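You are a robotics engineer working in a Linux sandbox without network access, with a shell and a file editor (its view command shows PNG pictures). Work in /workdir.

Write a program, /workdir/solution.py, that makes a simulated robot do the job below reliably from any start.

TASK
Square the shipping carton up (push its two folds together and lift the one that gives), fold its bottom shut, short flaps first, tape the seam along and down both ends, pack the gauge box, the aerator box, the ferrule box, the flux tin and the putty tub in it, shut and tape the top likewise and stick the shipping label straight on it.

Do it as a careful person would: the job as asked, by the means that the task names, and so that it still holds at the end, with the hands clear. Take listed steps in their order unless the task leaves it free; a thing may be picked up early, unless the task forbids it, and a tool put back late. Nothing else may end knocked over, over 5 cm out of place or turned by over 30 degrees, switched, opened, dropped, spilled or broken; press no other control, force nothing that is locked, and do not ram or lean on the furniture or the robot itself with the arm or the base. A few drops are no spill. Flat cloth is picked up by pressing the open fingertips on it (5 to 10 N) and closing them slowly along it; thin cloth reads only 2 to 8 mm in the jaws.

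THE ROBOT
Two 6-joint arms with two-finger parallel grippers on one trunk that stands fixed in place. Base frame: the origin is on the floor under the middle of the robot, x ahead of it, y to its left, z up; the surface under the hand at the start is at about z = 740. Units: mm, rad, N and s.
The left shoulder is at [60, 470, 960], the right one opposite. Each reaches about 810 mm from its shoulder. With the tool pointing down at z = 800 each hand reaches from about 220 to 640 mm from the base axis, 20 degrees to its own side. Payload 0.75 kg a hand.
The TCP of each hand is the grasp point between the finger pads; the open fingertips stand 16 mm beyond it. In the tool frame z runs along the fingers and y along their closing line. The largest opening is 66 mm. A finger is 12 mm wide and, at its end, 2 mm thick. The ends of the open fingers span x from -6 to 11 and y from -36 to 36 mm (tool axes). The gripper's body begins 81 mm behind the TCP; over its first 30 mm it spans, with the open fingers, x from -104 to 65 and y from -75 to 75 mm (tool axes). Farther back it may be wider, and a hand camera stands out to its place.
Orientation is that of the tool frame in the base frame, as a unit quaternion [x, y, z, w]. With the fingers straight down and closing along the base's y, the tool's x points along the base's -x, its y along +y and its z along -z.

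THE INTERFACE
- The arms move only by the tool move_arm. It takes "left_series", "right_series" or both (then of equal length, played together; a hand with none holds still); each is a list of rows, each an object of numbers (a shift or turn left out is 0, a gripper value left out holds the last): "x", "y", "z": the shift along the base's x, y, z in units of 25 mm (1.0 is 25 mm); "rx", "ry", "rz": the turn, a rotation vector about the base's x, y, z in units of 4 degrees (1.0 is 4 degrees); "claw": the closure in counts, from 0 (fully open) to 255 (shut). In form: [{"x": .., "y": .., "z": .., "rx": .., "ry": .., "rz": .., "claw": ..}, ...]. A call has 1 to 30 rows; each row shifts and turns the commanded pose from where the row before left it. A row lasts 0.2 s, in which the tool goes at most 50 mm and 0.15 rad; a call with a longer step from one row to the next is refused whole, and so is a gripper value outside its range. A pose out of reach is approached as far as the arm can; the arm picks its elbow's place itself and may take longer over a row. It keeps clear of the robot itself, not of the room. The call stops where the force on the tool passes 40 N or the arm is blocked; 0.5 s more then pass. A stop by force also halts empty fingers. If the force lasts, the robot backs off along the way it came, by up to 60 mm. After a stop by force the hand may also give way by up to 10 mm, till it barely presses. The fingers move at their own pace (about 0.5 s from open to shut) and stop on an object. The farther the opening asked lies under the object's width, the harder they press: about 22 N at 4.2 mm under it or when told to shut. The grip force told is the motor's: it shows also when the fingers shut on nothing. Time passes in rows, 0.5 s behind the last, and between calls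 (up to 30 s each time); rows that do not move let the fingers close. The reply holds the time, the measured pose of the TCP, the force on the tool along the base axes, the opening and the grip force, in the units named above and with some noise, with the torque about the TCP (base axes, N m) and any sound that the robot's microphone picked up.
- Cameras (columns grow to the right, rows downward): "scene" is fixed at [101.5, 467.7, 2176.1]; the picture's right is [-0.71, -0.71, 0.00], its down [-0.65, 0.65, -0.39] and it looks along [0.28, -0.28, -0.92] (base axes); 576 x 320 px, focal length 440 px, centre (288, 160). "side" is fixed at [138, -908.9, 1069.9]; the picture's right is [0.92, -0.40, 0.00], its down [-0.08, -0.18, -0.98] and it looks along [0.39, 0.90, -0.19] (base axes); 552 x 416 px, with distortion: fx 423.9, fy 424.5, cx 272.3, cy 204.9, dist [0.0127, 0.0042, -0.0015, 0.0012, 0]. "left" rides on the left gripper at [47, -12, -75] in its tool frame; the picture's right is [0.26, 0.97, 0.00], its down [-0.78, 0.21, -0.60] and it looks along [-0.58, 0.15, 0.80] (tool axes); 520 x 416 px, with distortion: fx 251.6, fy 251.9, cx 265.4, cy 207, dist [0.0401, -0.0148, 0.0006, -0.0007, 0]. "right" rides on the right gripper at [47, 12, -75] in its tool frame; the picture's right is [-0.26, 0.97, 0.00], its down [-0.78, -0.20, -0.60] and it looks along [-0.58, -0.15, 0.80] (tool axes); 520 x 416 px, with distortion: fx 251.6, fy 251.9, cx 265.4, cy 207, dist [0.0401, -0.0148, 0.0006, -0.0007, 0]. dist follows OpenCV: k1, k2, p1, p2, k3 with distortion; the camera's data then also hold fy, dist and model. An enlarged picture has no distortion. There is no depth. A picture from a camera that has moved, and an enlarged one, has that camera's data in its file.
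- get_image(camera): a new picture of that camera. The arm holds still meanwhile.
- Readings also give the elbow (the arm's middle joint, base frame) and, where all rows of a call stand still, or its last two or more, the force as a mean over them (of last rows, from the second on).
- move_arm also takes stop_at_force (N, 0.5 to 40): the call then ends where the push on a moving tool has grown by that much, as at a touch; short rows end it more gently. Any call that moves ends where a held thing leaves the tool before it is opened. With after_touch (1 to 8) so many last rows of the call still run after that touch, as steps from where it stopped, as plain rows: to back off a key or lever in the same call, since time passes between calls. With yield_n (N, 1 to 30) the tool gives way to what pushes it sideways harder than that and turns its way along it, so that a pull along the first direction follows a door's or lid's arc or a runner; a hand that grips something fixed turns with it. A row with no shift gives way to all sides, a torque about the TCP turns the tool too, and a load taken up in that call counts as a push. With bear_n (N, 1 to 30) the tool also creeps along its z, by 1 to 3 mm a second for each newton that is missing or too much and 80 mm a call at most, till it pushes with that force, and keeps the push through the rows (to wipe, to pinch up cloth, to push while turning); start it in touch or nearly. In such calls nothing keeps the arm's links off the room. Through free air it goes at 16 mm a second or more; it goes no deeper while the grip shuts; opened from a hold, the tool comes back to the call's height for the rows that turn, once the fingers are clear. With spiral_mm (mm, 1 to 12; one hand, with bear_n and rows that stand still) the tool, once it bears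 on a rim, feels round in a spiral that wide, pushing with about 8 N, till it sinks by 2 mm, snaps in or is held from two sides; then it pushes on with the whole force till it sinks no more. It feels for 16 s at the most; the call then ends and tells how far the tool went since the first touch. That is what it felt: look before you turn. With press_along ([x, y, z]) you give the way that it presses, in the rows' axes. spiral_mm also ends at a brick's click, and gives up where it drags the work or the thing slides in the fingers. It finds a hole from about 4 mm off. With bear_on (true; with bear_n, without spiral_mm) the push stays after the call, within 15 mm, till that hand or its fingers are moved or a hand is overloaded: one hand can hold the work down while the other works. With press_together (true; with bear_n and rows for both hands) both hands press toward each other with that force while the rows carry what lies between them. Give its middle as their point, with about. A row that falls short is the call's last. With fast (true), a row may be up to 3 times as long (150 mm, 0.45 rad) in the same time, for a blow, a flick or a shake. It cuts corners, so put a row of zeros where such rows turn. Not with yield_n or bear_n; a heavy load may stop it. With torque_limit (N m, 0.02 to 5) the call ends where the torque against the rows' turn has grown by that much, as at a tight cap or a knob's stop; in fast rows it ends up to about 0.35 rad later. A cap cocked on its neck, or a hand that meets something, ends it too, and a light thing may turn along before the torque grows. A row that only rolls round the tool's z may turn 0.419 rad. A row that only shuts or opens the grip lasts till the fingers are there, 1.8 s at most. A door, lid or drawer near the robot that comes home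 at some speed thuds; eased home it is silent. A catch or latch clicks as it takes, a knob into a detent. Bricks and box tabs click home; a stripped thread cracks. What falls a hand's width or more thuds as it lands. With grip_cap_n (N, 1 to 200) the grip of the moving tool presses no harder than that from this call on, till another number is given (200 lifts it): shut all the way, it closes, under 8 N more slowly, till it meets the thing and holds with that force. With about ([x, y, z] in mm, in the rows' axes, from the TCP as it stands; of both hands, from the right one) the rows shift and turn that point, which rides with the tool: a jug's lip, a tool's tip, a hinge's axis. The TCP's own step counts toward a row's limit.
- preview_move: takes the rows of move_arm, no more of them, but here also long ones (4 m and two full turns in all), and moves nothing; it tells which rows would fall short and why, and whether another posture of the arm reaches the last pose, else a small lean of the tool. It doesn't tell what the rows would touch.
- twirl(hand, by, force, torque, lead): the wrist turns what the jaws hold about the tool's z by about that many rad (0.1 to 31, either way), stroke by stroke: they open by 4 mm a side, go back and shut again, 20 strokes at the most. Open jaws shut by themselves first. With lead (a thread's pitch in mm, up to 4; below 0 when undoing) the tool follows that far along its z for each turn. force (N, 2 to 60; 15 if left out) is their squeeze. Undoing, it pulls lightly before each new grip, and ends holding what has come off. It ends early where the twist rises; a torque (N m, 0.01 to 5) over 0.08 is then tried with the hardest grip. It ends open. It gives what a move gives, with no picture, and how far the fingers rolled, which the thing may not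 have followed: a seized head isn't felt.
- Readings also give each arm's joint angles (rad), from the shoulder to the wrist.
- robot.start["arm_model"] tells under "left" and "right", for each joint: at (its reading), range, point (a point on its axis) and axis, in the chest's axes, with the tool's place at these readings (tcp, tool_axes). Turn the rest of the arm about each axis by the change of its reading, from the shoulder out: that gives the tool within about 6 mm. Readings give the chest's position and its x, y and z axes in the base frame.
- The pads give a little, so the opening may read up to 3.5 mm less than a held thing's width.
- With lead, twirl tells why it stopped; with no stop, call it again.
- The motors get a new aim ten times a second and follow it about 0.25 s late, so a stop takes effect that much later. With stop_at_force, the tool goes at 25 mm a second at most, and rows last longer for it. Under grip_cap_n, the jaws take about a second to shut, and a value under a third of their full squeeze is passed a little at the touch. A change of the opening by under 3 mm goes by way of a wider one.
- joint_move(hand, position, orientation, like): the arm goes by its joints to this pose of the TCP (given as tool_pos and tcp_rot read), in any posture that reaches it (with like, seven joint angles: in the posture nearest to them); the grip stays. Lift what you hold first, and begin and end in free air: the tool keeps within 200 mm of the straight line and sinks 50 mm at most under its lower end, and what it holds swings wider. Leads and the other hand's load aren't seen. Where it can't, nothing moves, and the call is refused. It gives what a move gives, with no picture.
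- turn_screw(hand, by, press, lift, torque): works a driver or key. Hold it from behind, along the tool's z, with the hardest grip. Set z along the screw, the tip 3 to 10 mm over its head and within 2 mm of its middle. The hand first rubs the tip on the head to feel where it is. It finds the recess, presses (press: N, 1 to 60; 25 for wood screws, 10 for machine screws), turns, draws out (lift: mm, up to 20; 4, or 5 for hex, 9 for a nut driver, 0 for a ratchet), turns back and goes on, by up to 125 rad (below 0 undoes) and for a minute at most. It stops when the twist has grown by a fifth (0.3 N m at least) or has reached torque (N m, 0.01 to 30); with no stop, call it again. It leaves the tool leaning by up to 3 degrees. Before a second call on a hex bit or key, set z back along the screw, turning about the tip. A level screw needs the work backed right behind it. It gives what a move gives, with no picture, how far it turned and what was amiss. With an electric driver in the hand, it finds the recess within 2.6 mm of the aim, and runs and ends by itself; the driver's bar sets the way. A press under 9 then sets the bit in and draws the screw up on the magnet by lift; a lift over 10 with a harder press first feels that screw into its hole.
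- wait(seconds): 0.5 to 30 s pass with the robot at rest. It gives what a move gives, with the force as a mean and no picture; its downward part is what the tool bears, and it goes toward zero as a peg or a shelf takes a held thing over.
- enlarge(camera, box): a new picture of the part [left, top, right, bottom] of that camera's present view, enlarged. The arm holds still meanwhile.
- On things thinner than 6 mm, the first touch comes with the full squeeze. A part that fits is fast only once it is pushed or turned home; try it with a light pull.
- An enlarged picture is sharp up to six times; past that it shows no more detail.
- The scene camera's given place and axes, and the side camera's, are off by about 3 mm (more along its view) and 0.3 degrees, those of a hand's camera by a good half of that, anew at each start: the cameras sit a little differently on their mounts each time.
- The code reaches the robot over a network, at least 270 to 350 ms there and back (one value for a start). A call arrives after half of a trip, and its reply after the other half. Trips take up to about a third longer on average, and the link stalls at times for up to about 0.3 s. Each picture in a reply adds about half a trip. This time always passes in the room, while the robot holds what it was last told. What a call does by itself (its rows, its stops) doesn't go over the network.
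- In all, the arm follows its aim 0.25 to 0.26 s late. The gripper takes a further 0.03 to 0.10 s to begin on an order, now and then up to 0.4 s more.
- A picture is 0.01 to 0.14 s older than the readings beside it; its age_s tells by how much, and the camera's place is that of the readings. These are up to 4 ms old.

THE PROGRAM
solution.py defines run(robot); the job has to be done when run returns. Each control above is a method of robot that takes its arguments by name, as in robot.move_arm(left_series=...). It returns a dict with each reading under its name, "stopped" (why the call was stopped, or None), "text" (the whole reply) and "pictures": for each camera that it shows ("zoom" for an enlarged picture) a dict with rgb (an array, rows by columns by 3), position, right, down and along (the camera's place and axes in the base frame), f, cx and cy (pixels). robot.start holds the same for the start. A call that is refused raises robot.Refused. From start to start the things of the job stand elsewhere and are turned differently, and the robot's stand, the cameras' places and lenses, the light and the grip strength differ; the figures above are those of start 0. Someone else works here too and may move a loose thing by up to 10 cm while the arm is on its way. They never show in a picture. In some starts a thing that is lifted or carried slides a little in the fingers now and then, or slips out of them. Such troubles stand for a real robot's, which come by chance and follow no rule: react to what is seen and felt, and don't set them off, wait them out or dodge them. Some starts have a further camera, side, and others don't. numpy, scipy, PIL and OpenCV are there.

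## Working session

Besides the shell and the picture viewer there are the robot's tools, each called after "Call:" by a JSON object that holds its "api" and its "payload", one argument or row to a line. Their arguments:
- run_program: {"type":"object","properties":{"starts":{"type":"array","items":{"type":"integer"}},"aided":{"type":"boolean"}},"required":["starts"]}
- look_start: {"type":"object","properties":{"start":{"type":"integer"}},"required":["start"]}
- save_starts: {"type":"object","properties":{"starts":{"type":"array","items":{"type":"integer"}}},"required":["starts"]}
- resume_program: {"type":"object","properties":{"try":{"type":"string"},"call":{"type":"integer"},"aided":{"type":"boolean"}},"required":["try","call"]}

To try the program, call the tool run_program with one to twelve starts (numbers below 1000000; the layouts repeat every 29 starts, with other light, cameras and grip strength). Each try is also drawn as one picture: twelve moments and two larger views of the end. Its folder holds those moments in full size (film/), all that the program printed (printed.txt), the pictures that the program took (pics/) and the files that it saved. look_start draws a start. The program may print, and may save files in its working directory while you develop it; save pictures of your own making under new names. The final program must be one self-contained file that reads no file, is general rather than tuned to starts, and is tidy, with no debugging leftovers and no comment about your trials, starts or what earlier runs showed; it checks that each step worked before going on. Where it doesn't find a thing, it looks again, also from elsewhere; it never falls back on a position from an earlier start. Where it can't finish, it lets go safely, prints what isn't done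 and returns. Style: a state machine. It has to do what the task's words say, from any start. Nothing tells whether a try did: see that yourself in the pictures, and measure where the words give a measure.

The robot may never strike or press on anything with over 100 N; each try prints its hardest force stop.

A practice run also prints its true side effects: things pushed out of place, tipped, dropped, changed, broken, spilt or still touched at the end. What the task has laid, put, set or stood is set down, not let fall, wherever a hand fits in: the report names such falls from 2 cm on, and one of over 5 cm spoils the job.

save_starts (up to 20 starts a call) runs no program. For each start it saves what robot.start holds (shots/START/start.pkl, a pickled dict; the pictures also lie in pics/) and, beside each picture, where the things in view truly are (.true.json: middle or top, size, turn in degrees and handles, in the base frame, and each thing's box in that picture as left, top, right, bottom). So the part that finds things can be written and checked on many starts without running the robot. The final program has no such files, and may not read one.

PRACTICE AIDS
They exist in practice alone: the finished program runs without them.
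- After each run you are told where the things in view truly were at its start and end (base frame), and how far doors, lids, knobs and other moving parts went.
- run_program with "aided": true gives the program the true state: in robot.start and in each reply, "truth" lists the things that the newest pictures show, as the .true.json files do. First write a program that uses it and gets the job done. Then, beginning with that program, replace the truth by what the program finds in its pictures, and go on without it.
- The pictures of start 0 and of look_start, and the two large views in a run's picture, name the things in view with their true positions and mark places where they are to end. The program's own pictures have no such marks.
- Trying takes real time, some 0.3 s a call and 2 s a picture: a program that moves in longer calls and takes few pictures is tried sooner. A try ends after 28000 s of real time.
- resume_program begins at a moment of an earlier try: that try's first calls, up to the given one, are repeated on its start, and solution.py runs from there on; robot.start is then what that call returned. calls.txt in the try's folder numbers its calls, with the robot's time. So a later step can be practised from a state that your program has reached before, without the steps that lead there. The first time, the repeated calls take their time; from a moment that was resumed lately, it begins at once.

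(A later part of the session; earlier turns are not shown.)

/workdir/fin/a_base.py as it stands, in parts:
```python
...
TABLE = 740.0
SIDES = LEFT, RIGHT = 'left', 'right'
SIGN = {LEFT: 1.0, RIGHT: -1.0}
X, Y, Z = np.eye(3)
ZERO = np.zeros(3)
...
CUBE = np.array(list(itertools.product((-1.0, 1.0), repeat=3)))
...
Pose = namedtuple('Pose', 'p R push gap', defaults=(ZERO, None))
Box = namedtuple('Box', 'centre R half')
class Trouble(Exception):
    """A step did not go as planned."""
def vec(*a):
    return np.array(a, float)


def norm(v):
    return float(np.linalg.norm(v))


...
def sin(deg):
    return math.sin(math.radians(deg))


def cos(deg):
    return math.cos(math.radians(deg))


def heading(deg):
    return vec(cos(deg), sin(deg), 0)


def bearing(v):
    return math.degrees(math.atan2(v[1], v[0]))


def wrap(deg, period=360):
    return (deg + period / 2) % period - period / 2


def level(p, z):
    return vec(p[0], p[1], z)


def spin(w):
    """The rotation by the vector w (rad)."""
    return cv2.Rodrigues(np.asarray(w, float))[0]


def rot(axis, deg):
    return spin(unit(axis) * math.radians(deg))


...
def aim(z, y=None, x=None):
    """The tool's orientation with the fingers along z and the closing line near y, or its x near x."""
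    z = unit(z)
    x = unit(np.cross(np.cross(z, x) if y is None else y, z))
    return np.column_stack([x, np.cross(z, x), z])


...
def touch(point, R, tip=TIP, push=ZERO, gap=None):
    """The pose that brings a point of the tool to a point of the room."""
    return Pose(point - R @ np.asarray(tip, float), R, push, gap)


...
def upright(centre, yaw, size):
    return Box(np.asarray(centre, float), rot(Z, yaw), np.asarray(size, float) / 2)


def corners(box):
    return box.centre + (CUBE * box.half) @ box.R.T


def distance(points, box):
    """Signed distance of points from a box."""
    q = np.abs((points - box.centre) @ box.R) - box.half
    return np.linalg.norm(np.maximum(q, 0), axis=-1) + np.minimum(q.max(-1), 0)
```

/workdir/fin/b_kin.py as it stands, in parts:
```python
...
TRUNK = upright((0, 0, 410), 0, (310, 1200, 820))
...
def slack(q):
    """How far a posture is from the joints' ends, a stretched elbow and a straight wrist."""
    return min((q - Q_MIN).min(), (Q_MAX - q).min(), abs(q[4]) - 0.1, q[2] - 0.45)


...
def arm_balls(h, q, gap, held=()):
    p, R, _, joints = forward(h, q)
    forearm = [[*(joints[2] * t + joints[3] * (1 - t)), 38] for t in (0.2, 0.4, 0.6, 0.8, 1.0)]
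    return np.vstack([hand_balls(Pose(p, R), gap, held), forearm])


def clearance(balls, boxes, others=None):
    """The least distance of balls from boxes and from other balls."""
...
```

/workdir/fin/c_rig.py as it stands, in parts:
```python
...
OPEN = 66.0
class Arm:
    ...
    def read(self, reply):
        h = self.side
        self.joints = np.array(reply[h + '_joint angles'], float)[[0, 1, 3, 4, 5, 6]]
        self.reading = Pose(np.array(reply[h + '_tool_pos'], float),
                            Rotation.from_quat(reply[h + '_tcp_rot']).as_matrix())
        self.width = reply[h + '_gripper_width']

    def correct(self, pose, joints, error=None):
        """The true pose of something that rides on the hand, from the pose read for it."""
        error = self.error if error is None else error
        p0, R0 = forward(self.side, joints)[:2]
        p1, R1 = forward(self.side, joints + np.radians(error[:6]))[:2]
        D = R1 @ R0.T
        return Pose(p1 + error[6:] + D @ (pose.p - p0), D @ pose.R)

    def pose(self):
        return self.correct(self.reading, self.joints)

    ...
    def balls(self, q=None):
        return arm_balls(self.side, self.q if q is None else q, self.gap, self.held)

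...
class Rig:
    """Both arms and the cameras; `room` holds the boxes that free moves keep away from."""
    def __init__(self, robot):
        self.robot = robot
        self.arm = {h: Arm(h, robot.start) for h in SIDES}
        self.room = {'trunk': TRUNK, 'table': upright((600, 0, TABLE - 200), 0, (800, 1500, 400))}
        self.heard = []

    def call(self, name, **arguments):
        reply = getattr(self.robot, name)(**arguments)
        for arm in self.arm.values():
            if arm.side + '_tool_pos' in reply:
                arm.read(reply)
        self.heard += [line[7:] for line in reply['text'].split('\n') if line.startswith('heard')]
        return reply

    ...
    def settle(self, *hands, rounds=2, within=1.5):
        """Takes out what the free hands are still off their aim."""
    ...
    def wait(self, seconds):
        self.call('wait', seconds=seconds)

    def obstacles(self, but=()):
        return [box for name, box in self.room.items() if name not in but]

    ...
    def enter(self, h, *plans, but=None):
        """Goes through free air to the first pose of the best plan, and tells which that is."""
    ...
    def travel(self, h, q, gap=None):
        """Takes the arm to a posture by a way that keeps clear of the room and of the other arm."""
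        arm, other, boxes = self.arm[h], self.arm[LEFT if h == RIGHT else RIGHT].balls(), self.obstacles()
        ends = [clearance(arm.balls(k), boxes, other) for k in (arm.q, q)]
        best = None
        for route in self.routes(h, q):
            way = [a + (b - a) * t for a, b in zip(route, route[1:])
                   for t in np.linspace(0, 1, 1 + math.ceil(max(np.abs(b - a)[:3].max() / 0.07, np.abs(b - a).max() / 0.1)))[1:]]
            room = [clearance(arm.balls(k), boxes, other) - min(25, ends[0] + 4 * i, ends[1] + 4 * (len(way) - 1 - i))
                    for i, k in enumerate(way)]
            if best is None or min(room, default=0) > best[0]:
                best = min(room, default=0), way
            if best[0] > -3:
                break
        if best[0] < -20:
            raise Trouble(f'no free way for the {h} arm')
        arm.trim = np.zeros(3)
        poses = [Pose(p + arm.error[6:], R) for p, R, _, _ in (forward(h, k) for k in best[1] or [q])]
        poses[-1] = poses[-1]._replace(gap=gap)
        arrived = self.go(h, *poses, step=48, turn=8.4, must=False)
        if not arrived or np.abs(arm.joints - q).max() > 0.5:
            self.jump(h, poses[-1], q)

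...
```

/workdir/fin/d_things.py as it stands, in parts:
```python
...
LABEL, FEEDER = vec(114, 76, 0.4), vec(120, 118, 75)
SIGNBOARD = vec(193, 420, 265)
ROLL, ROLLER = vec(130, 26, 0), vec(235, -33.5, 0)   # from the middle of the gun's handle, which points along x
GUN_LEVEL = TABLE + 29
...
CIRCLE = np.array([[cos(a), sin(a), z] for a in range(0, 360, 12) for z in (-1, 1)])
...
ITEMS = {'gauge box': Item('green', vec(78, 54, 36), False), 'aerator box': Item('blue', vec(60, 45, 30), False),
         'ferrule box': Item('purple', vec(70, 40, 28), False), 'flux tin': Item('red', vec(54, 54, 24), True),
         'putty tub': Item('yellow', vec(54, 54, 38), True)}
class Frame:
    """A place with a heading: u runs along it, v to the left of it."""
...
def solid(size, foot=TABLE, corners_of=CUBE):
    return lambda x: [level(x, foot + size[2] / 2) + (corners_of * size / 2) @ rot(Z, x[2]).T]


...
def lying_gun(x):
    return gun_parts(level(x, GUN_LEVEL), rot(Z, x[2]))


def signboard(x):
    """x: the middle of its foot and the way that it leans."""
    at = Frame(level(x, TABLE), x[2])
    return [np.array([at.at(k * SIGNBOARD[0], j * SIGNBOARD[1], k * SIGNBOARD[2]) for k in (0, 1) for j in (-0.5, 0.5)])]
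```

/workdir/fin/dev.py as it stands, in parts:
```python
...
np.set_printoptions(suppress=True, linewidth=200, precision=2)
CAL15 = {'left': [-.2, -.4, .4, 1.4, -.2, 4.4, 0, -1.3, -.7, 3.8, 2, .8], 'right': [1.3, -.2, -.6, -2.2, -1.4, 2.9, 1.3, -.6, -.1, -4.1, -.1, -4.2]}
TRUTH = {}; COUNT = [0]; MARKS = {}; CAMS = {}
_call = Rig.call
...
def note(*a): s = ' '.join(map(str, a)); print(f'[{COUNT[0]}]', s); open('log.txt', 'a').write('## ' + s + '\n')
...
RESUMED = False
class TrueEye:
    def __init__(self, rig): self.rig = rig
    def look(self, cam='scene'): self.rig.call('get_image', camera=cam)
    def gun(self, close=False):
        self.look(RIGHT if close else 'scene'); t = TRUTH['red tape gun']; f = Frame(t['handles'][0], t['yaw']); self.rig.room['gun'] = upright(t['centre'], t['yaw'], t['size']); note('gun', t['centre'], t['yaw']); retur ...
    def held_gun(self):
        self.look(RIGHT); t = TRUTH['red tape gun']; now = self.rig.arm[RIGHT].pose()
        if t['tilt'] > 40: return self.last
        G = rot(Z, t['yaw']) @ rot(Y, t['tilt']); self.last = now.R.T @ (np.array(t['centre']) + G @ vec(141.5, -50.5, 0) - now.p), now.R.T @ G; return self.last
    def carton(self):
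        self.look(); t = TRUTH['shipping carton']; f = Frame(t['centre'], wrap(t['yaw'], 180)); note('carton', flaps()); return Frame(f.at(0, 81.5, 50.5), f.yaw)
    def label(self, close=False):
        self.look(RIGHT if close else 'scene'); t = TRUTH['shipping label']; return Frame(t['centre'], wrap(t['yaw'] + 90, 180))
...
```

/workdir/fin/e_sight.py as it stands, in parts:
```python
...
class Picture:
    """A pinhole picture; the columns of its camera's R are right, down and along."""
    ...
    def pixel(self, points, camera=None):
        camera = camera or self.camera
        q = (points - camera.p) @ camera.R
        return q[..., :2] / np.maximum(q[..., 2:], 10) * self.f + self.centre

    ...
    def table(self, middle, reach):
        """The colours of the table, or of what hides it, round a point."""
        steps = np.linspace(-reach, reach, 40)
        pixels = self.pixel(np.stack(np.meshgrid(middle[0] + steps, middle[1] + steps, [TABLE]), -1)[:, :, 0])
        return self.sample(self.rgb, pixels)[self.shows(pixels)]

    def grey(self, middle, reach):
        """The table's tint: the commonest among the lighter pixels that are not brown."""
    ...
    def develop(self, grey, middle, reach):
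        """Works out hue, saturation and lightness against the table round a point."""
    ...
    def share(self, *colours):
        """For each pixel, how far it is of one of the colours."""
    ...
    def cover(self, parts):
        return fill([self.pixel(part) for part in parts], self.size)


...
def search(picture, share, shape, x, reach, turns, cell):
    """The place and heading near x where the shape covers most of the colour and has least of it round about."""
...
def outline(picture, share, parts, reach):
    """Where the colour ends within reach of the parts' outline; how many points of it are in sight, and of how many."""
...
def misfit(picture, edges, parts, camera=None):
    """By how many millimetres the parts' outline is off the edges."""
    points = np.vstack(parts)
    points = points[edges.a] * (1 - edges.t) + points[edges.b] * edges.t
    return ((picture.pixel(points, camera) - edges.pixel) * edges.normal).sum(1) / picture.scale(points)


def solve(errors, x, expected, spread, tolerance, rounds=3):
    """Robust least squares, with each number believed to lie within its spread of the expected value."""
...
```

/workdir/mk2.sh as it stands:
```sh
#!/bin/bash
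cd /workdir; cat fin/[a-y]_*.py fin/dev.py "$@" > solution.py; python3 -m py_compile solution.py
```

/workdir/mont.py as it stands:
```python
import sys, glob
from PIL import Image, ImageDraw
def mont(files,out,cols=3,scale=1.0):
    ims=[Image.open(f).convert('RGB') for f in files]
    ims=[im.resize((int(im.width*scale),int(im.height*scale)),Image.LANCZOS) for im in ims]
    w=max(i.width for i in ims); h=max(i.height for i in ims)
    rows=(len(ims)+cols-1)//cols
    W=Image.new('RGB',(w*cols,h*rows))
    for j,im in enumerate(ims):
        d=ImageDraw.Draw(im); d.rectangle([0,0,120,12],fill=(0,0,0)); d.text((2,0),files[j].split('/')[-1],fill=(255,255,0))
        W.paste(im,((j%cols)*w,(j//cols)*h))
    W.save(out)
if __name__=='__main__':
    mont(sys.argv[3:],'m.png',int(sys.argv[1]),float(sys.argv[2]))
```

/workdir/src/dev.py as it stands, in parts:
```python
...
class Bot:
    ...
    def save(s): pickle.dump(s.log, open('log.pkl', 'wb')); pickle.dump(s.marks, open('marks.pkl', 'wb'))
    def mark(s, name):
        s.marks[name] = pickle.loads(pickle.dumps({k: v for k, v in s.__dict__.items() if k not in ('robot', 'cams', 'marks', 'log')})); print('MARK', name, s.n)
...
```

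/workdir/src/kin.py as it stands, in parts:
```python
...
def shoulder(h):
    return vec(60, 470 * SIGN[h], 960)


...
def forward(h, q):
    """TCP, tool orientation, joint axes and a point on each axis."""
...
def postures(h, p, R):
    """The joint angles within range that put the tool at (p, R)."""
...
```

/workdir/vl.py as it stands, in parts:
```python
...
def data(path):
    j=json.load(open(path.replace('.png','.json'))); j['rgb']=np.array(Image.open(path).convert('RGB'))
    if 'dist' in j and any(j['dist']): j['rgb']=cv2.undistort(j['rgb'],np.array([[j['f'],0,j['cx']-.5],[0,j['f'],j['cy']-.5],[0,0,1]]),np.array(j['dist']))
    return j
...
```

View /workdir/m.png

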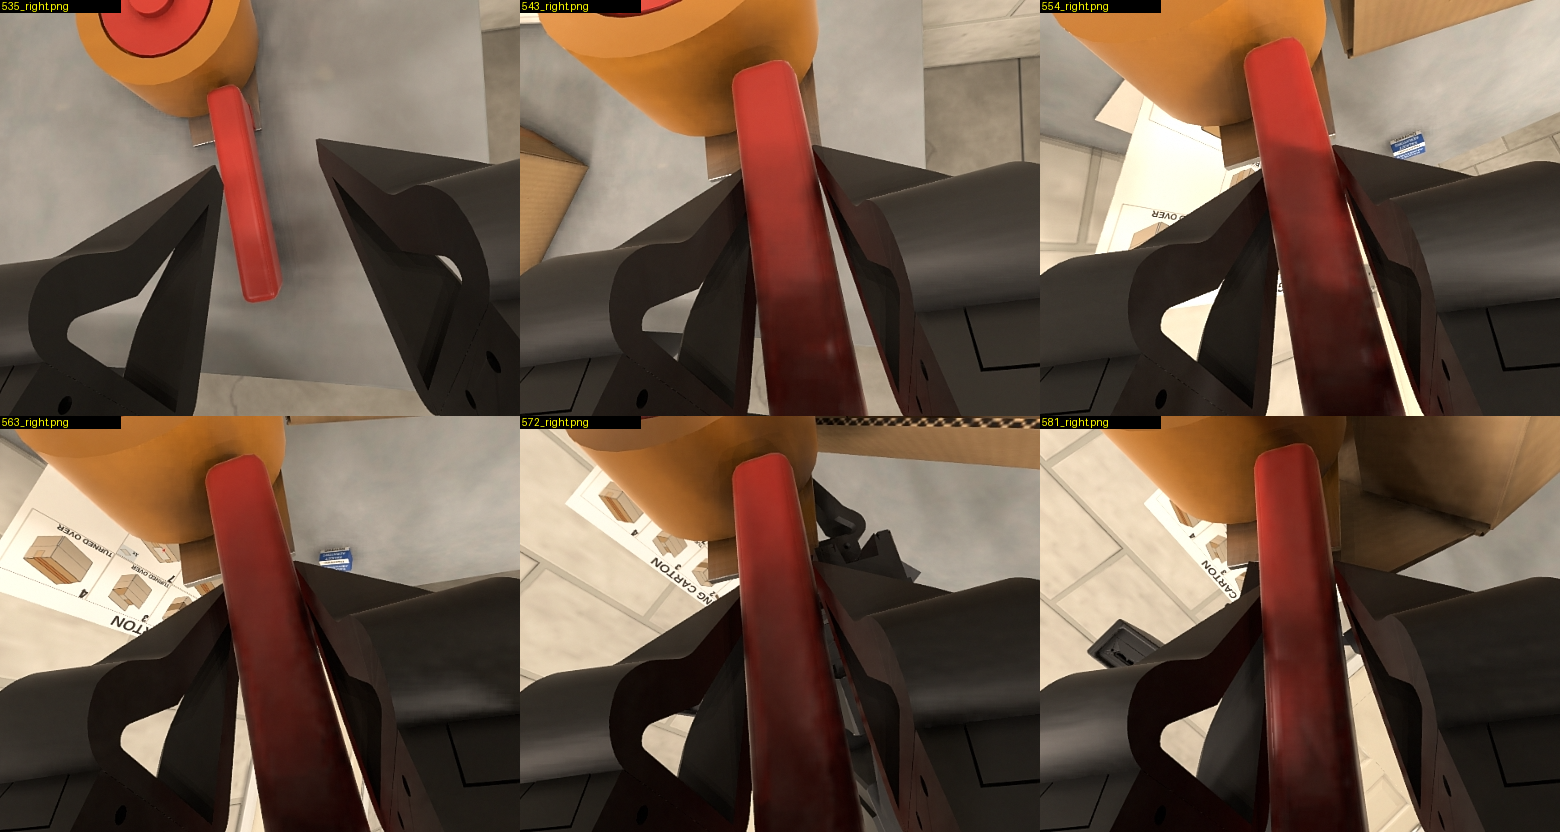

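```bash
cd /workdir; cat > t27.py <<'E'
from vl import *
# true lean of the signboard
D=[]
for s in range(29):
    P=Picture(data(f'shots/{s}/pics/000_scene.png')); mid=vec(480,0,740); P.develop(P.grey(mid,300),mid,300); sh=P.share('white','brown')
    def S(x):
        at=Frame(level(x,TABLE),x[2]); return [np.array([at.at(k*x[3],j*x[4],k*x[5]) for k in (0,1) for j in (-.5,.5)])]
    m,x=search(P,sh,S,vec(700,0,0,140,420,265),(150,250),range(-32,33,8),6); f=fit(P,sh,S,x,(30,30,8,40,.1,.1),(30,20,10,6,4)); print(s,round(m,2),f.x.round(),round(f.match,2),round(f.seen,2))
E
python3 t27.py
```

```text
0 0.62 [778.  74.  -1. 148. 420. 265.] 0.98 1.0
1 0.61 [767. -86.   2. 151. 420. 265.] 0.76 0.92
2 0.63 [ 713. -127.    4.  150.  420.  265.] 0.92 1.0
3 0.56 [730.  67.   1. 129. 420. 265.] 1.0 0.61
4 0.67 [723.  11. -10. 148. 420. 265.] 0.97 0.99
5 0.6 [718. -20.  -1. 150. 420. 265.] 0.96 0.69
6 0.6 [726.  40.   0. 149. 420. 265.] 0.81 0.75
7 0.61 [766. -12.  -0. 150. 420. 265.] 0.88 1.0
8 0.63 [721.   0.   3. 150. 420. 265.] 0.97 0.76
9 0.7 [706. -82.  -6. 151. 420. 265.] 0.82 0.82
10 0.68 [715. -60.   0. 150. 420. 265.] 0.95 1.0
11 0.75 [691. -40.  -2. 148. 420. 265.] 1.0 1.0
12 0.77 [702. -20.  -7. 149. 420. 265.] 0.99 1.0
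13 0.49 [652.  52.  -9. 151. 420. 265.] 1.0 0.65
14 0.74 [716. -47.  -0. 149. 420. 265.] 0.91 1.0
15 0.62 [699.  39.  -7. 150. 420. 265.] 0.98 0.71
16 0.65 [720.  37.   0. 149. 420. 265.] 0.92 0.82
17 0.71 [657.  89. -13. 149. 420. 265.] 0.99 0.99
18 0.61 [761. -61.   0. 147. 420. 265.] 0.92 0.88
19 0.54 [765. -62.  -4. 138. 420. 265.] 0.99 0.62
20 0.69 [663.  15.   4. 149. 420. 265.] 1.0 0.83
21 0.69 [673. -37.  -3. 149. 420. 265.] 1.0 0.99
22 0.67 [724.  48.   2. 149. 420. 265.] 0.89 1.0
23 0.51 [710.  49.  -6. 144. 420. 265.] 1.0 0.6
24 0.6 [ 762. -169.   -0.  149.  420.  265.] 0.96 0.91
25 0.76 [630. -57.   1. 151. 420. 265.] 1.0 1.0
26 0.62 [614. -19.  12. 150. 420. 265.] 0.9 0.91
27 0.61 [763.  38.   0. 148. 420. 265.] 0.9 0.69
28 0.51 [681.  40.   4. 145. 420. 265.] 1.0 0.6
```

```bash
cd /workdir; python3 - <<'E'
import re
def sub(f,a,b):
    s=open(f).read(); assert a in s,(f,a); open(f,'w').write(s.replace(a,b))
sub('fin/d_things.py','vec(193, 420, 265)','vec(150, 420, 265)')
sub('fin/a_base.py','''def corners(box):
    return box.centre + (CUBE * box.half) @ box.R.T
''','''def corners(box):
    return box.centre + (CUBE * box.half) @ box.R.T


def bounds(points):
    """The box round a symmetric set of points."""
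    centre = points.mean(0)
    R = np.linalg.svd(points - centre, full_matrices=False)[2].T
    return Box(centre, R, np.abs((points - centre) @ R).max(0))
''')
sub('fin/c_rig.py',"{'trunk': TRUNK, 'table': upright((600, 0, TABLE - 200), 0, (800, 1500, 400))}","{'trunk': [TRUNK], 'table': [upright((600, 0, TABLE - 200), 0, (800, 1500, 400))]}")
sub('fin/c_rig.py',"return [box for name, box in self.room.items() if name not in but]","return [box for name, boxes in self.room.items() if name not in but for box in boxes]")
sub('fin/d_things.py','''def signboard(x):''','''def gun_bulk(x):
    return lying_gun(x) + [corners(Frame(level(x, GUN_LEVEL), x[2]).box((200, -15, 0), (100, 70, 58)))]


def feeder(x):
    return [corners(Frame(level(x, TABLE), x[2]).box((26, 0, FEEDER[2] / 2), FEEDER)), *solid(LABEL, TABLE + FEEDER[2])(x)]


def signboard(x):''')
E
cat > fin/f_eye.py <<'E'


# ---------------------------------------------------------------- looking for things

SCENE = 'scene'
CAMERA = vec(47, 0, -75)   # a hand's camera, in the tool's axes
RESTS = (vec(215, 400, 1000), vec(200, 190, 960))
LOOKOUTS = [vec(x, y, TABLE) for x in (400, 620) for y in (-450, -150, 150, 400)]


class Thing:
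    """What a thing looks like, and the numbers of its shape: as last seen, or as expected till it is found."""

    def __init__(self, name, colours, shape, x, spread, turns, bulk=None):
        self.name, self.colours, self.turns, self.found = name, colours, turns, False
        self.become(shape, x, spread, bulk)

    def become(self, shape, x, spread, bulk=None):
        self.shape, self.x, self.spread, self.bulk = shape, np.array(x, float), spread, bulk or shape

    def frame(self, z=TABLE):
        return Frame(level(self.x, z), self.x[2])

    def points(self):
        return np.vstack(self.shape(self.x))

    def paint(self, picture):
        """For each pixel, how far it may belong to the thing."""
        share, scale = picture.share(*self.colours), float(picture.scale(self.points().mean(0)))
        disc = lambda radius: cv2.getStructuringElement(cv2.MORPH_ELLIPSE, (2 * math.ceil(radius * scale) + 1,) * 2)
        if self.name in ITEMS:
            near = cv2.dilate(cv2.morphologyEx(share, cv2.MORPH_OPEN, disc(1)), disc(20))
            share = np.minimum(share + near * picture.share('white'), 1)
        if self.name in ITEMS or self.name == 'label':
            share = cv2.morphologyEx(share, cv2.MORPH_CLOSE, disc(2.5))
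        return share


class Eye:
    """Finds things. All places are as the scene camera has them; the arms are calibrated to agree."""

    def __init__(self, rig):
        self.rig = rig
        self.lens = {name: Picture(data) for name, data in rig.robot.start['pictures'].items()}
        self.grey = {SCENE: self.lens[SCENE].grey(vec(480, 0), 300)}
        self.mount = {h: np.zeros(6) for h in SIDES}   # how a hand's camera sits off its given place
        self.things = {thing.name: thing for thing in (
            Thing('carton', ('brown',), lying_carton, (450, 0, -90, 2), (20, 20, 5, 0.1), range(-45, 46, 5)),
            Thing('signboard', ('white', 'brown'), signboard, (700, 0, 0), (30, 30, 8), range(-32, 33, 8)),
            Thing('gun', ('orange', 'red'), lying_gun, (400, -450, 0), (20, 20, 8), range(-180, 180, 10), gun_bulk),
            Thing('label', ('white',), solid(LABEL, TABLE + FEEDER[2]), (650, -380, 0), (20, 20, 8), range(-56, 57, 8), feeder),
            *(Thing(name, (item.colour,), solid(item.size, TABLE, CIRCLE if item.round else CUBE), (480, 230, 0),
                    (10, 10, 0.01 if item.round else 8), [0] if item.round else range(0, 180, 10))
              for name, item in ITEMS.items()))}

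    def camera(self, h, picture, error=None, mount=None):
        """Where a hand's camera truly was."""
        mount = self.mount[h] if mount is None else mount
        p, R, _, _ = self.rig.arm[h].correct(picture.reported, picture.joints, error)
        return Pose(p + R @ mount[:3], R @ spin(np.radians(mount[3:])))

    def look(self, camera, points, margin):
        """A new picture; that of the scene camera is enlarged round the points."""
        lens = self.lens[camera]
        low, high = np.zeros(2), lens.size
        if camera == SCENE:
            pixels = lens.pixel(np.vstack([points + margin * heading(a) for a in range(0, 360, 45)]))
            low = np.clip(pixels.min(0), 0, lens.size - 60)
            high = np.clip(pixels.max(0), low + 60, lens.size)
        box = [int(k) for k in (*low, *high)]
        picture = Picture(self.rig.call('enlarge', camera=camera, box=box)['pictures']['zoom'])
        middle, reach = points.mean(0), max(np.ptp(points, axis=0).max() / 2 + margin, 150)
        if camera in SIDES:
            picture.joints = self.rig.arm[camera].joints
            picture.camera = self.camera(camera, picture)
        if camera not in self.grey:
            self.grey[camera] = picture.grey(middle, reach)
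        return picture.develop(self.grey[camera], middle, reach)

    def match(self, picture, thing, reach, turns):
        """The best fit of a thing within reach of its last place, if it is a good one."""
        share, size = thing.paint(picture), np.ptp(thing.points(), axis=0).max()
        picture = copy.copy(picture)
        if thing.name == 'label':
            picture.dark = 0 * picture.dark
        for name in ('signboard', 'gun'):
            if name != thing.name and thing.name != 'carton' and self.things[name].found:
                share = share * (1 - picture.cover(self.things[name].shape(self.things[name].x)))
        cell = 3 if size < 150 else 5
        mark, x = search(picture, share, thing.shape, thing.x, reach, turns, cell)
        found = fit(picture, share, thing.shape, x, thing.spread, (2.5 * cell, 6, 4, 3))
        return found if mark > 0.3 and found.match > 0.6 and found.seen > 0.5 else None

    def spot(self, name, picture, reach, anew=False):
        """Tells whether a picture shows the thing, and takes down where."""
        thing = self.things[name]
        anew = anew or not thing.found or len(thing.turns) == 1
        found = self.match(picture, thing, reach, thing.turns if anew else range(-24, 25, 4))
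        if found:
            thing.x, thing.found = found.x, True
            self.enter_up(name)
        return bool(found)

    def enter_up(self, name):
        thing = self.things[name]
        self.rig.room[name] = [bounds(part) for part in thing.bulk(thing.x)]

    def glance(self, name, camera, reach, anew=False):
        return self.spot(name, self.look(camera, self.things[name].points(), reach + 20), reach, anew)

    def find(self, name, close=None):
        """Looks for a thing: with the hand that is close to it, in the scene, past the arms, and from the hands."""
        thing, rig = self.things[name], self.rig
        if close and (self.glance(name, close, 25) or self.glance(name, close, 130, True)):
            return thing.frame()
        if thing.found and self.glance(name, SCENE, 40):
            return thing.frame()
        free = [h for h in SIDES if not rig.arm[h].held]
        for rest in RESTS:
            self.rest(*free, where=rest)
            if self.glance(name, SCENE, 130 if thing.found and rest is RESTS[0] else 380, True):
                return thing.frame()
        for target in [thing.points().mean(0)] * thing.found + sorted(LOOKOUTS, key=lambda p: norm(p[:2] - thing.x[:2])):
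            for h in free:
                views = self.views(h, target) if target[1] * SIGN[h] > -200 else []
                if views:
                    rig.travel(h, min(views, key=lambda q: np.abs(q - rig.arm[h].q).sum()))
                    rig.settle(h, rounds=1, within=0)
                    thing.x[:2] = target[:2]
                    seen = self.glance(name, h, 200, True)
                    self.rest(h)
                    if seen:
                        return thing.frame()
                    break
        raise Trouble(f'the {name} is nowhere to be seen')

    def rest(self, *hands, where=RESTS[0]):
        """Takes hands out of the scene camera's view of the table."""
        for h in hands:
            p = where * vec(1, SIGN[h], 1)
            if norm(self.rig.arm[h].goal.p - p) > 20:
                self.rig.enter(h, *([Pose(p, aim(-Z, x=side * Y))] for side in (1, -1)))

    def views(self, h, target):
        """Postures in which a hand's camera sees a point from well above it."""
        found, boxes, other = [], self.rig.obstacles(), self.rig.arm[OTHER[h]].balls()
        for tilt, azimuth, roll in itertools.product((12, 28, 42), range(0, 360, 45), range(0, 360, 60)):
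            way = heading(azimuth) * sin(tilt) - Z * cos(tilt)
            pose = touch(target - 330 * way, aim(way, x=heading(roll)) @ rot(Y, 22), CAMERA)
            found += [q for q in postures(h, pose) if slack(q) > 0.2 and clearance(arm_balls(h, q, OPEN), boxes, other) > 50]
        return found

    def calibrate(self, h):
        """Finds how far an arm's readings are off, from varied views of the flat carton."""
        rig, carton = self.rig, self.things['carton']
        before = self.find('carton')
        views, chosen, pictures = np.array(self.views(h, carton.points().mean(0))), [], []
        for _ in range(7):
            apart = [np.linalg.norm(views - q, axis=1) for q in chosen or [rig.arm[h].q]]
            chosen.append(views[np.min(apart, 0).argmax()])
        while chosen:
            chosen.sort(key=lambda q: -np.abs(q - rig.arm[h].q).max())
            rig.travel(h, chosen.pop(), OPEN)
            rig.wait(0.5)
            pictures.append(self.look(h, carton.points(), 100))
        self.rest(h)
        if self.find('carton').apart(before) > 5:
            raise Trouble('the carton was moved during the calibration')
        self.adjust(h, pictures)

    def adjust(self, h, pictures):
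        """Fits the arm's and its camera's errors so that the pictures show the carton where it is."""
        carton, arm = self.things['carton'], self.rig.arm[h]
        parts, shares = carton.shape(carton.x), [carton.paint(picture) for picture in pictures]
        guesses = [carton.shape(fit(p, share, carton.shape, search(p, share, carton.shape, carton.x, 70, range(-12, 13, 3), 5)[1],
                                    carton.spread, (16, 12)).x) for p, share in zip(pictures, shares)]
        e, spread = np.r_[arm.error, self.mount[h]], vec(*[2.5] * 6, 10, 10, 5, *[1.5] * 3, *[0.2] * 3)
        for reach in (14, 10, 6, 4, 3):
            edges = [outline(p, share, guess, reach)[0] for p, share, guess in zip(pictures, shares, guesses)]
            errors = lambda k: np.concatenate([misfit(p, found, parts, self.camera(h, p, k[:9], k[9:]))
                                               for p, found in zip(pictures, edges)]) / 2
            e, guesses = solve(errors, e, 0 * e, spread, reach / 6 if reach < 14 else 15, 4), [parts] * len(pictures)
            for p in pictures:
                p.camera = self.camera(h, p, e[:9], e[9:])
        if len(errors(e)) < 500 or np.median(np.abs(errors(e))) > 0.5:
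            raise Trouble(f'the views from the {h} hand do not agree')
        arm.recalibrate(e[:9])
        self.mount[h] = e[9:]
E
python3 - <<'E'
def sub(f,a,b):
    s=open(f).read(); assert a in s,(f,a); open(f,'w').write(s.replace(a,b))
sub('fin/a_base.py',"SIGN = {LEFT: 1.0, RIGHT: -1.0}\n","SIGN, OTHER = {LEFT: 1.0, RIGHT: -1.0}, {LEFT: RIGHT, RIGHT: LEFT}\n")
sub('fin/c_rig.py',"self.arm[LEFT if h == RIGHT else RIGHT]","self.arm[OTHER[h]]")
sub('fin/c_rig.py','''    def pose(self):
''','''    def recalibrate(self, error):
        self.q = self.q + np.radians(error - self.error)[:6]
        p, R = forward(self.side, self.q)[:2]
        self.error, self.goal = error, Pose(p + error[6:], R)

    def pose(self):
''')
s=open('fin/dev.py').read()
a=s.index('class TrueEye'); b=s.index('def mark(')
s=s[:a]+s[b:]
s=s.replace("CAL15 = {'left': [-.2, -.4, .4, 1.4, -.2, 4.4, 0, -1.3, -.7, 3.8, 2, .8], 'right': [1.3, -.2, -.6, -2.2, -1.4, 2.9, 1.3, -.6, -.1, -4.1, -.1, -4.2]}\n","")
open('fin/dev.py','w').write(s)
E
cat > exp/f1.py <<'E'
_adjust = Eye.adjust
SAVE = {}
def adjust(self, h, pictures):
    SAVE[h] = [(p.rgb, p.reported, p.f, p.centre, p.joints) for p in pictures]; SAVE[h + 'x'] = self.things['carton'].x; pickle.dump(SAVE, open('cal.pkl', 'wb'))
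    _adjust(self, h, pictures); note(h, self.rig.arm[h].error, self.mount[h])
Eye.adjust = adjust
NAMES = {'carton': 'shipping carton', 'gun': 'red tape gun', 'label': 'shipping label'}
def err(eye, n):
    t = TRUTH.get(NAMES.get(n, n)); x = eye.things[n].x
    if not t: return n[:3] + '?'
    c = t['handles'][0] if n == 'gun' else t['centre']
    return f"{n[:3]} {x[0] - c[0]:.1f},{x[1] - c[1]:.1f}" + ('' if n in ITEMS and ITEMS[n].round else f",{wrap(x[2] - t['yaw'], 90):.1f}")
def run(robot):
    rig = Rig(robot); eye = Eye(rig)
    for t in robot.start.get('truth') or []: TRUTH[t['name']] = t
    rig.room['things'] = [upright((600, 0, TABLE), 0, (700, 1300, 200))]
    eye.rest(*SIDES); del rig.room['things']
    p = eye.look(SCENE, np.array([[500, 0, TABLE]]), 700); print(p.size, [n for n in ('signboard', 'carton', 'gun', 'label') if not eye.spot(n, p, 300)])
    p = eye.look(SCENE, np.array([[480, 200, TABLE]]), 330); print(p.size, [n for n in ITEMS if not eye.spot(n, p, 330)])
    for h in SIDES: eye.calibrate(h)
    for n, t in eye.things.items():
        try:
            eye.find(n)
        except Trouble as e: print(e)
    print('scene', *[err(eye, n) for n in eye.things])
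    for h, names in ((LEFT, list(ITEMS)), (RIGHT, ['gun', 'gun', 'gun', 'label'])):
        out = []
        for i, n in enumerate(names):
            t = eye.things[n]; c = t.points().mean(0); a = bearing(c - shoulder(h)); far = norm((c - shoulder(h))[:2]) > 560
            rig.enter(h, *[[Pose(c + (110 if h == LEFT else 150 + 20 * i) * Z - 50 * far * heading(a) - (h == RIGHT) * 60 * X, aim(heading(a) * sin(tl) - Z * cos(tl), x=heading(a + r)))] for tl in ((0,) if not far and h == LEFT else (30, 45)) for r in ((0, 90, 180, 270) if h == LEFT else (30 * i - 30,))], but=())
            rig.wait(.5); p = eye.look(h, t.points(), 50); SAVE[n + str(i)] = (p.rgb, p.camera, p.f, p.centre, t.x, eye.grey[h]); x = t.x
            out.append(err(eye, n) if eye.spot(n, p, 25) else n[:3] + ' MISS'); t.x = x
        print(h, *out); eye.rest(h)
    SAVE['truth'] = TRUTH; pickle.dump(SAVE, open('cal.pkl', 'wb'))
E
./mk2.sh exp/f1.py; cat dry.py | head -50
```

```text
"""Kinematic dry run of solution.py with the start's truth."""
import sys, pickle, json, numpy as np, os
from scipy.spatial.transform import Rotation as Ro
S = int(sys.argv[1]); ns = {}; exec(open('/workdir/solution.py').read(), ns)
st = pickle.load(open(f'/workdir/shots/{S}/start.pkl', 'rb')); st['truth'] = sum((json.load(open(f))['things'] for f in __import__('glob').glob(f'/workdir/shots/{S}/pics/*.true.json')), [])
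st['truth'].append(dict(name='red tape gun', centre=[444, -441, 769], yaw=10, tilt=0, handles=[[355, -474, 769]]))
st['truth'] += [dict(name=f'shipping carton {h} bottom flap', now=90) for h in ('left', 'right', 'front', 'back')]
os.makedirs('/tmp/dry', exist_ok=True); os.chdir('/tmp/dry')
class Rob:
    start = st; Refused = Exception
    def __init__(s): s.r = {k: v for k, v in st.items()}; s.r['stopped'] = None; s.r['text'] = ''; s.t = 0
    def put(s, h, p, R, q=None):
        q = np.array(s.r[h + '_joint angles'])[[0, 1, 3, 4, 5, 6]] if q is None else q; f = ns['postures'](h, p, R)
        if f: q = min(f, key=lambda k: np.abs(k - q).sum())
        s.r[h + '_tool_pos'] = p; s.r[h + '_tcp_rot'] = Ro.from_matrix(R).as_quat(); s.r[h + '_joint angles'] = np.insert(q, 2, 0)
    def move_arm(s, **k):
        for h in ('left', 'right'):
            for w in k.get(h + '_series', []):
                s.put(h, np.array(s.r[h + '_tool_pos']) + 25 * np.array([w.get(a, 0) for a in 'xyz']), Ro.from_rotvec(np.radians([4 * w.get('r' + a, 0) for a in 'xyz'])).as_matrix() @ Ro.from_quat(s.r[h + '_tcp_rot']).as_matrix())
        return dict(s.r)
    def joint_move(s, hand, position, orientation, like): s.put(hand, np.array(position), Ro.from_quat(orientation).as_matrix(), np.array(like)[[0, 1, 3, 4, 5, 6]]); return dict(s.r)
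    def get_image(s, camera):
        for t in st['truth']:
            if t['name'].endswith('left wall'): t['now'] = float(sys.argv[2]) if len(sys.argv) > 2 else 25
        if s.r['right_tool_pos'][2] > 955 and s.r['right_tool_pos'][2] < 980 and s.r['right_tool_pos'][1] < -400 and s.r['right_tool_pos'][0] > 375:
            for t in st['truth']:
                if 'gun' in t['name']: t['centre'][2] = 969
        return dict(s.r, pictures={camera: st['pictures'].get(camera, st['pictures']['scene'])})
    def enlarge(s, camera, box): return dict(s.r, pictures={'zoom': None})
    def wait(s, seconds): return dict(s.r)
_box = ns['box']; ns['box'] = lambda b: (np.array(eval(os.environ.get('BOX', '380,-30,876')), float), ns['rot'](ns['Z'], float(os.environ.get('YAW', -90))) @ ns['X'], ns['rot'](ns['Z'], float(os.environ.get('YAW', -90))) @ ns['Y'])
ns['Bot'].show = lambda *a: None; ns['Bot'].carton = lambda *a: None
ns['DRY'] = True; ns['run'](Rob())
```

Call:
{"api": "run_program", "payload": {
  "starts": [1,17],
  "aided": true
}}

```text
start 1: the program ran to its end; ended at 274 s after 116 calls; force stops 0; side effects: none; picture: runs/045_start1/film.png
truly, at the start (base frame, mm): shipping carton middle [436.0, -150.0, 742.0], turned -62.0 degrees; gauge box middle [580.0, 297.0, 758.0], turned -95.0 degrees; shipping carton inside top [397.0, -171.0, 828.0], turned -62.0 degrees; aerator box middle [397.0, 50.0, 755.0], turned -95.0 degrees; ferrule box middle [575.0, 39.0, 754.0], turned 124.0 degrees; flux tin middle [665.0, 182.0, 752.0], turned 111.0 degrees; putty tub middle [486.0, 147.0, 759.0], turned 10.0 degrees; shipping label middle [740.0, -405.0, 815.0], turned -86.0 degrees; shipping carton left bottom flap middle [340.0, -161.0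, 749.0], turned to 0.0 degrees (shut 90.0, open 0.0); shipping carton left wall middle [420.0, -119.0, 749.0], turned to 2.0 degrees (shut 90.0, open 0.0); shipping carton left top flap middle [499.0, -77.0, 749.0], turned to 0.0 degrees (shut 90.0, open 0.0); shipping carton front bottom flap middle [353.0, -194.0, 742.0], turned to 0.0 degrees (shut 90.0, open 0.0); shipping carton front top flap middle [519.0, -106.0, 742.0], turned to 0.0 degrees (shut 90.0, open 0.0); shipping carton back bottom flap middle [432.0, -344.0, 752.0], turned to 0.0 degrees (shut 90.0, open 0.0); shipping carton back wall middle [515.0, -300.0, 752.0], turned to 178.0 degrees (shut 90.0, open 0.0); shipping carton right bottom flap middle [452.0, -373.0, 745.0], turned to -0.0 degrees (shut 90.0, open 0.0)
truly, at the end (base frame, mm): shipping carton middle [436.0, -150.0, 742.0], turned -62.0 degrees; gauge box middle [580.0, 297.0, 758.0], turned -95.0 degrees; shipping carton inside top [397.0, -171.0, 828.0], turned -62.0 degrees; aerator box middle [397.0, 50.0, 755.0], turned -95.0 degrees; ferrule box middle [575.0, 39.0, 754.0], turned 124.0 degrees; flux tin middle [665.0, 182.0, 752.0], turned 111.0 degrees; putty tub middle [486.0, 147.0, 759.0], turned 10.0 degrees; shipping label middle [740.0, -405.0, 815.0], turned -86.0 degrees; shipping carton back bottom flap middle [432.0, -344.0, 752.0], turned to 0.0 degrees (shut 90.0, open 0.0); shipping carton right bottom flap middle [452.0, -373.0, 745.0], turned to -0.0 degrees (shut 90.0, open 0.0); shipping carton front bottom flap middle [353.0, -194.0, 742.0], turned to 0.0 degrees (shut 90.0, open 0.0); shipping carton left bottom flap middle [340.0, -161.0, 749.0], turned to 0.0 degrees (shut 90.0, open 0.0); shipping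 carton back wall middle [515.0, -300.0, 752.0], turned to 178.0 degrees (shut 90.0, open 0.0); red tape gun middle [494.0, -541.0, 769.0], turned 10.0 degrees; shipping carton right wall middle [532.0, -332.0, 745.0], turned to 2.0 degrees (shut 90.0, open 0.0); shipping carton left wall middle [420.0, -119.0, 749.0], turned to 2.0 degrees (shut 90.0, open 0.0)
truly, parts that move: shipping carton left bottom flap turns from 90 (shut) to 0 (open) degrees: 0 at the start, 0 to 0 on the way, 0 at the end; shipping carton left wall turns from 90 (shut) to 0 (open) degrees: 2 at the start, 2 to 2 on the way, 2 at the end; shipping carton left top flap turns from 90 (shut) to 0 (open) degrees: 0 at the start, 0 to 0 on the way, 0 at the end; shipping carton front bottom flap turns from 90 (shut) to 0 (open) degrees: 0 at the start, 0 to 0 on the way, 0 at the end; shipping carton front top flap turns from 90 (shut) to 0 (open) degrees: 0 at the start, 0 to 0 on the way, 0 at the end; shipping carton back bottom flap turns from 90 (shut) to 0 (open) degrees: 0 at the start, 0 to 0 on the way, 0 at the end; shipping carton back wall turns from 90 (shut) to 0 (open) degrees: 178 at the start, 178 to 178 on the way, 178 at the end; shipping carton right bottom flap turns from 90 (shut) to 0 (open) degrees: -0 at the start, -0 to -0 on the way, -0 at the end
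[576 320] ['gun']
[576 320] []
[32] left [ 0.36 -0.18 -0.    0.23  1.41  1.79 12.85  1.12 -2.95] [-0.06 -0.6   2.53  0.08 -0.04 -0.05]
[63] right [ 0.16  0.57 -0.21 -3.95  0.71  3.19  1.69  9.33  2.81] [-0.42  0.02  2.85 -0.01 -0.1  -0.05]
scene car 2.6,-1.0,-0.6 sig? gun -1.1,-0.9,-0.0 lab 2.0,-0.8,0.1 gau 2.5,3.1,0.2 aer 1.1,1.6,0.2 fer 2.0,1.7,0.4 flu 2.4,3.2 put 1.5,2.5
left gau 11.6,-2.3,-0.9 aer 6.5,-0.7,0.1 fer 4.4,-0.8,0.7 flu 6.6,-2.7 put 6.2,-1.9
right gun -2.6,-1.0,0.2 gun -2.1,-2.5,0.4 gun -3.0,-2.3,0.5 lab -2.3,-6.8,-0.1

start 17: the program ran to its end; ended at 280 s after 113 calls; force stops 0; side effects: none; picture: runs/045_start17/film.png
truly, at the start (base frame, mm): shipping carton middle [480.0, 83.0, 742.0], turned -94.0 degrees; gauge box middle [309.0, 357.0, 758.0], turned -93.0 degrees; shipping carton inside top [435.0, 86.0, 828.0], turned -94.0 degrees; aerator box middle [303.0, 449.0, 755.0], turned 77.0 degrees; ferrule box middle [445.0, 265.0, 754.0], turned -148.0 degrees; flux tin middle [430.0, 487.0, 752.0], turned -79.0 degrees; putty tub middle [543.0, 478.0, 759.0], turned -80.0 degrees; shipping label middle [706.0, -286.0, 815.0], turned -68.0 degrees; shipping carton left bottom flap middle [393.0, 125.0, 749.0], turned to 0.0 degrees (shut 90.0, open 0.0); shipping carton back bottom flap middle [373.0, -79.0, 752.0], turned to 0.0 degrees (shut 90.0, open 0.0); shipping carton left wall middle [482.0, 118.0, 749.0], turned to 2.0 degrees (shut 90.0, open 0.0); shipping carton front bottom flap middle [386.0, 90.0, 742.0], turned to 0.0 degrees (shut 90.0, open 0.0); shipping carton back wall middle [467.0, -86.0, 752.0], turned to 178.0 degrees (shut 90.0, open 0.0); shipping carton left top flap middle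 [572.0, 111.0, 749.0], turned to 0.0 degrees (shut 90.0, open 0.0); shipping carton front top flap middle [573.0, 76.0, 742.0], turned to 0.0 degrees (shut 90.0, open 0.0); shipping carton back top flap middle [560.0, -94.0, 752.0], turned to 0.0 degrees (shut 90.0, open 0.0)
truly, at the end (base frame, mm): shipping carton middle [480.0, 83.0, 742.0], turned -94.0 degrees; gauge box middle [309.0, 357.0, 758.0], turned -93.0 degrees; shipping carton inside top [435.0, 86.0, 828.0], turned -94.0 degrees; aerator box middle [303.0, 449.0, 755.0], turned 77.0 degrees; ferrule box middle [445.0, 265.0, 754.0], turned -148.0 degrees; flux tin middle [430.0, 487.0, 752.0], turned -79.0 degrees; putty tub middle [543.0, 478.0, 759.0], turned -80.0 degrees; shipping label middle [706.0, -286.0, 815.0], turned -68.0 degrees; red tape gun middle [444.0, -391.0, 769.0], turned 10.0 degrees; shipping carton left bottom flap middle [393.0, 125.0, 749.0], turned to 0.0 degrees (shut 90.0, open 0.0); shipping carton back bottom flap middle [373.0, -79.0, 752.0], turned to 0.0 degrees (shut 90.0, open 0.0); shipping carton front bottom flap middle [386.0, 90.0, 742.0], turned to 0.0 degrees (shut 90.0, open 0.0)
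truly, parts that move: shipping carton left bottom flap turns from 90 (shut) to 0 (open) degrees: 0 at the start, 0 to 0 on the way, 0 at the end; shipping carton back bottom flap turns from 90 (shut) to 0 (open) degrees: 0 at the start, 0 to 0 on the way, 0 at the end; shipping carton left wall turns from 90 (shut) to 0 (open) degrees: 2 at the start, 2 to 2 on the way, 2 at the end; shipping carton front bottom flap turns from 90 (shut) to 0 (open) degrees: 0 at the start, 0 to 0 on the way, 0 at the end; shipping carton back wall turns from 90 (shut) to 0 (open) degrees: 178 at the start, 178 to 178 on the way, 178 at the end; shipping carton left top flap turns from 90 (shut) to 0 (open) degrees: 0 at the start, 0 to 0 on the way, 0 at the end; shipping carton front top flap turns from 90 (shut) to 0 (open) degrees: 0 at the start, 0 to 0 on the way, 0 at the end; shipping carton back top flap turns from 90 (shut) to 0 (open) degrees: 0 at the start, 0 to 0 on the way, 0 at the end
[576 320] []
[576 320] ['ferrule box']
[35] left [ 0.51  0.01 -0.31  2.33 -0.67  1.19  6.24 10.25  0.06] [ 0.3   0.1   0.48 -0.06 -0.07 -0.07]
[66] right [-0.22  0.58 -0.88  0.64  0.9  -2.82 -1.18  0.34  1.69] [ 0.08 -0.12 -0.82  0.1  -0.01 -0.03]
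scene car 0.7,0.3,-0.8 sig? gun -2.1,2.3,-0.6 lab -1.5,-0.5,-0.5 gau 4.8,0.5,-0.4 aer 2.8,0.8,-0.5 fer 4.7,0.9,0.2 flu 4.1,0.3 put 3.3,-0.2
left gau 8.9,2.4,0.3 aer 11.2,2.7,0.2 fer 6.6,-0.5,-0.3 flu 12.3,-0.2 put 11.4,-2.5
right gun 1.4,1.8,0.2 gun 2.3,1.9,-0.1 gun 2.1,0.8,-0.0 lab 1.7,0.8,-0.5
```

```bash
cd /workdir; ls runs/045_start1/ runs/045_start1/pics | tr '\n' ' '; cat runs/045_start1/pics/012_zoom.json 2>/dev/null | head -c 600; ls runs/045_start1/pics/*true* | head -3; cp -r runs/045_start1/pics data/p045_1; cp -r runs/045_start17/pics data/p045_17; cp runs/045_start1/cal.pkl data/cal045_1.pkl; cp runs/045_start17/cal.pkl data/cal045_17.pkl; python3 mont.py 6 .55 $(ls runs/045_start1/pics/*zoom.png | head -36)
```

```text
runs/045_start1/: cal.pkl calls.txt film film.png log.txt pics printed.txt solution.py  runs/045_start1/pics: 000_left.json 000_left.png 000_right.json 000_right.png 000_scene.json 000_scene.png 000_side.json 000_side.png 004_zoom.json 004_zoom.png 005_zoom.json 005_zoom.png 006_zoom.json 006_zoom.png 010_zoom.json 010_zoom.png 017_zoom.json 017_zoom.png 021_zoom.json 021_zoom.png 028_zoom.json 028_zoom.png 032_zoom.json 032_zoom.png 036_zoom.json 036_zoom.png 040_zoom.json 040_zoom.png 043_zoom.json 043_zoom.png 044_zoom.json 044_zoom.png 048_zoom.json 048_zoom.png 052_zoom.json 052_zoom.png 058_zoom.json 058_zoom.png 065_zoom.json 065_zoom.png 070_zoom.json 070_zoom.png 075_zoom.json 075_zoom.png 080_zoom.json 080_zoom.png 083_zoom.json 083_zoom.png 084_zoom.json 084_zoom.png 085_zoom.json 085_zoom.png 086_zoom.json 086_zoom.png 090_zoom.json 090_zoom.png 093_zoom.json 093_zoom.png 097_zoom.json 097_zoom.png 100_zoom.json 100_zoom.png 103_zoom.json 103_zoom.png 104_zoom.json 104_zoom.png 105_zoom.json 105_zoom.png 106_zoom.json 106_zoom.png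 107_zoom.json 107_zoom.png 108_zoom.json 108_zoom.png 111_zoom.json 111_zoom.png 115_zoom.json 115_zoom.png 118_zoom.json 118_zoom.png 121_zoom.json 121_zoom.png 125_zoom.json 125_zoom.png 131_zoom.json 131_zoom.png 135_zoom.json 135_zoom.png 140_zoom.json 140_zoom.png 143_zoom.json 143_zoom.png ls: cannot access 'runs/045_start1/pics/*true*': No such file or directory
```

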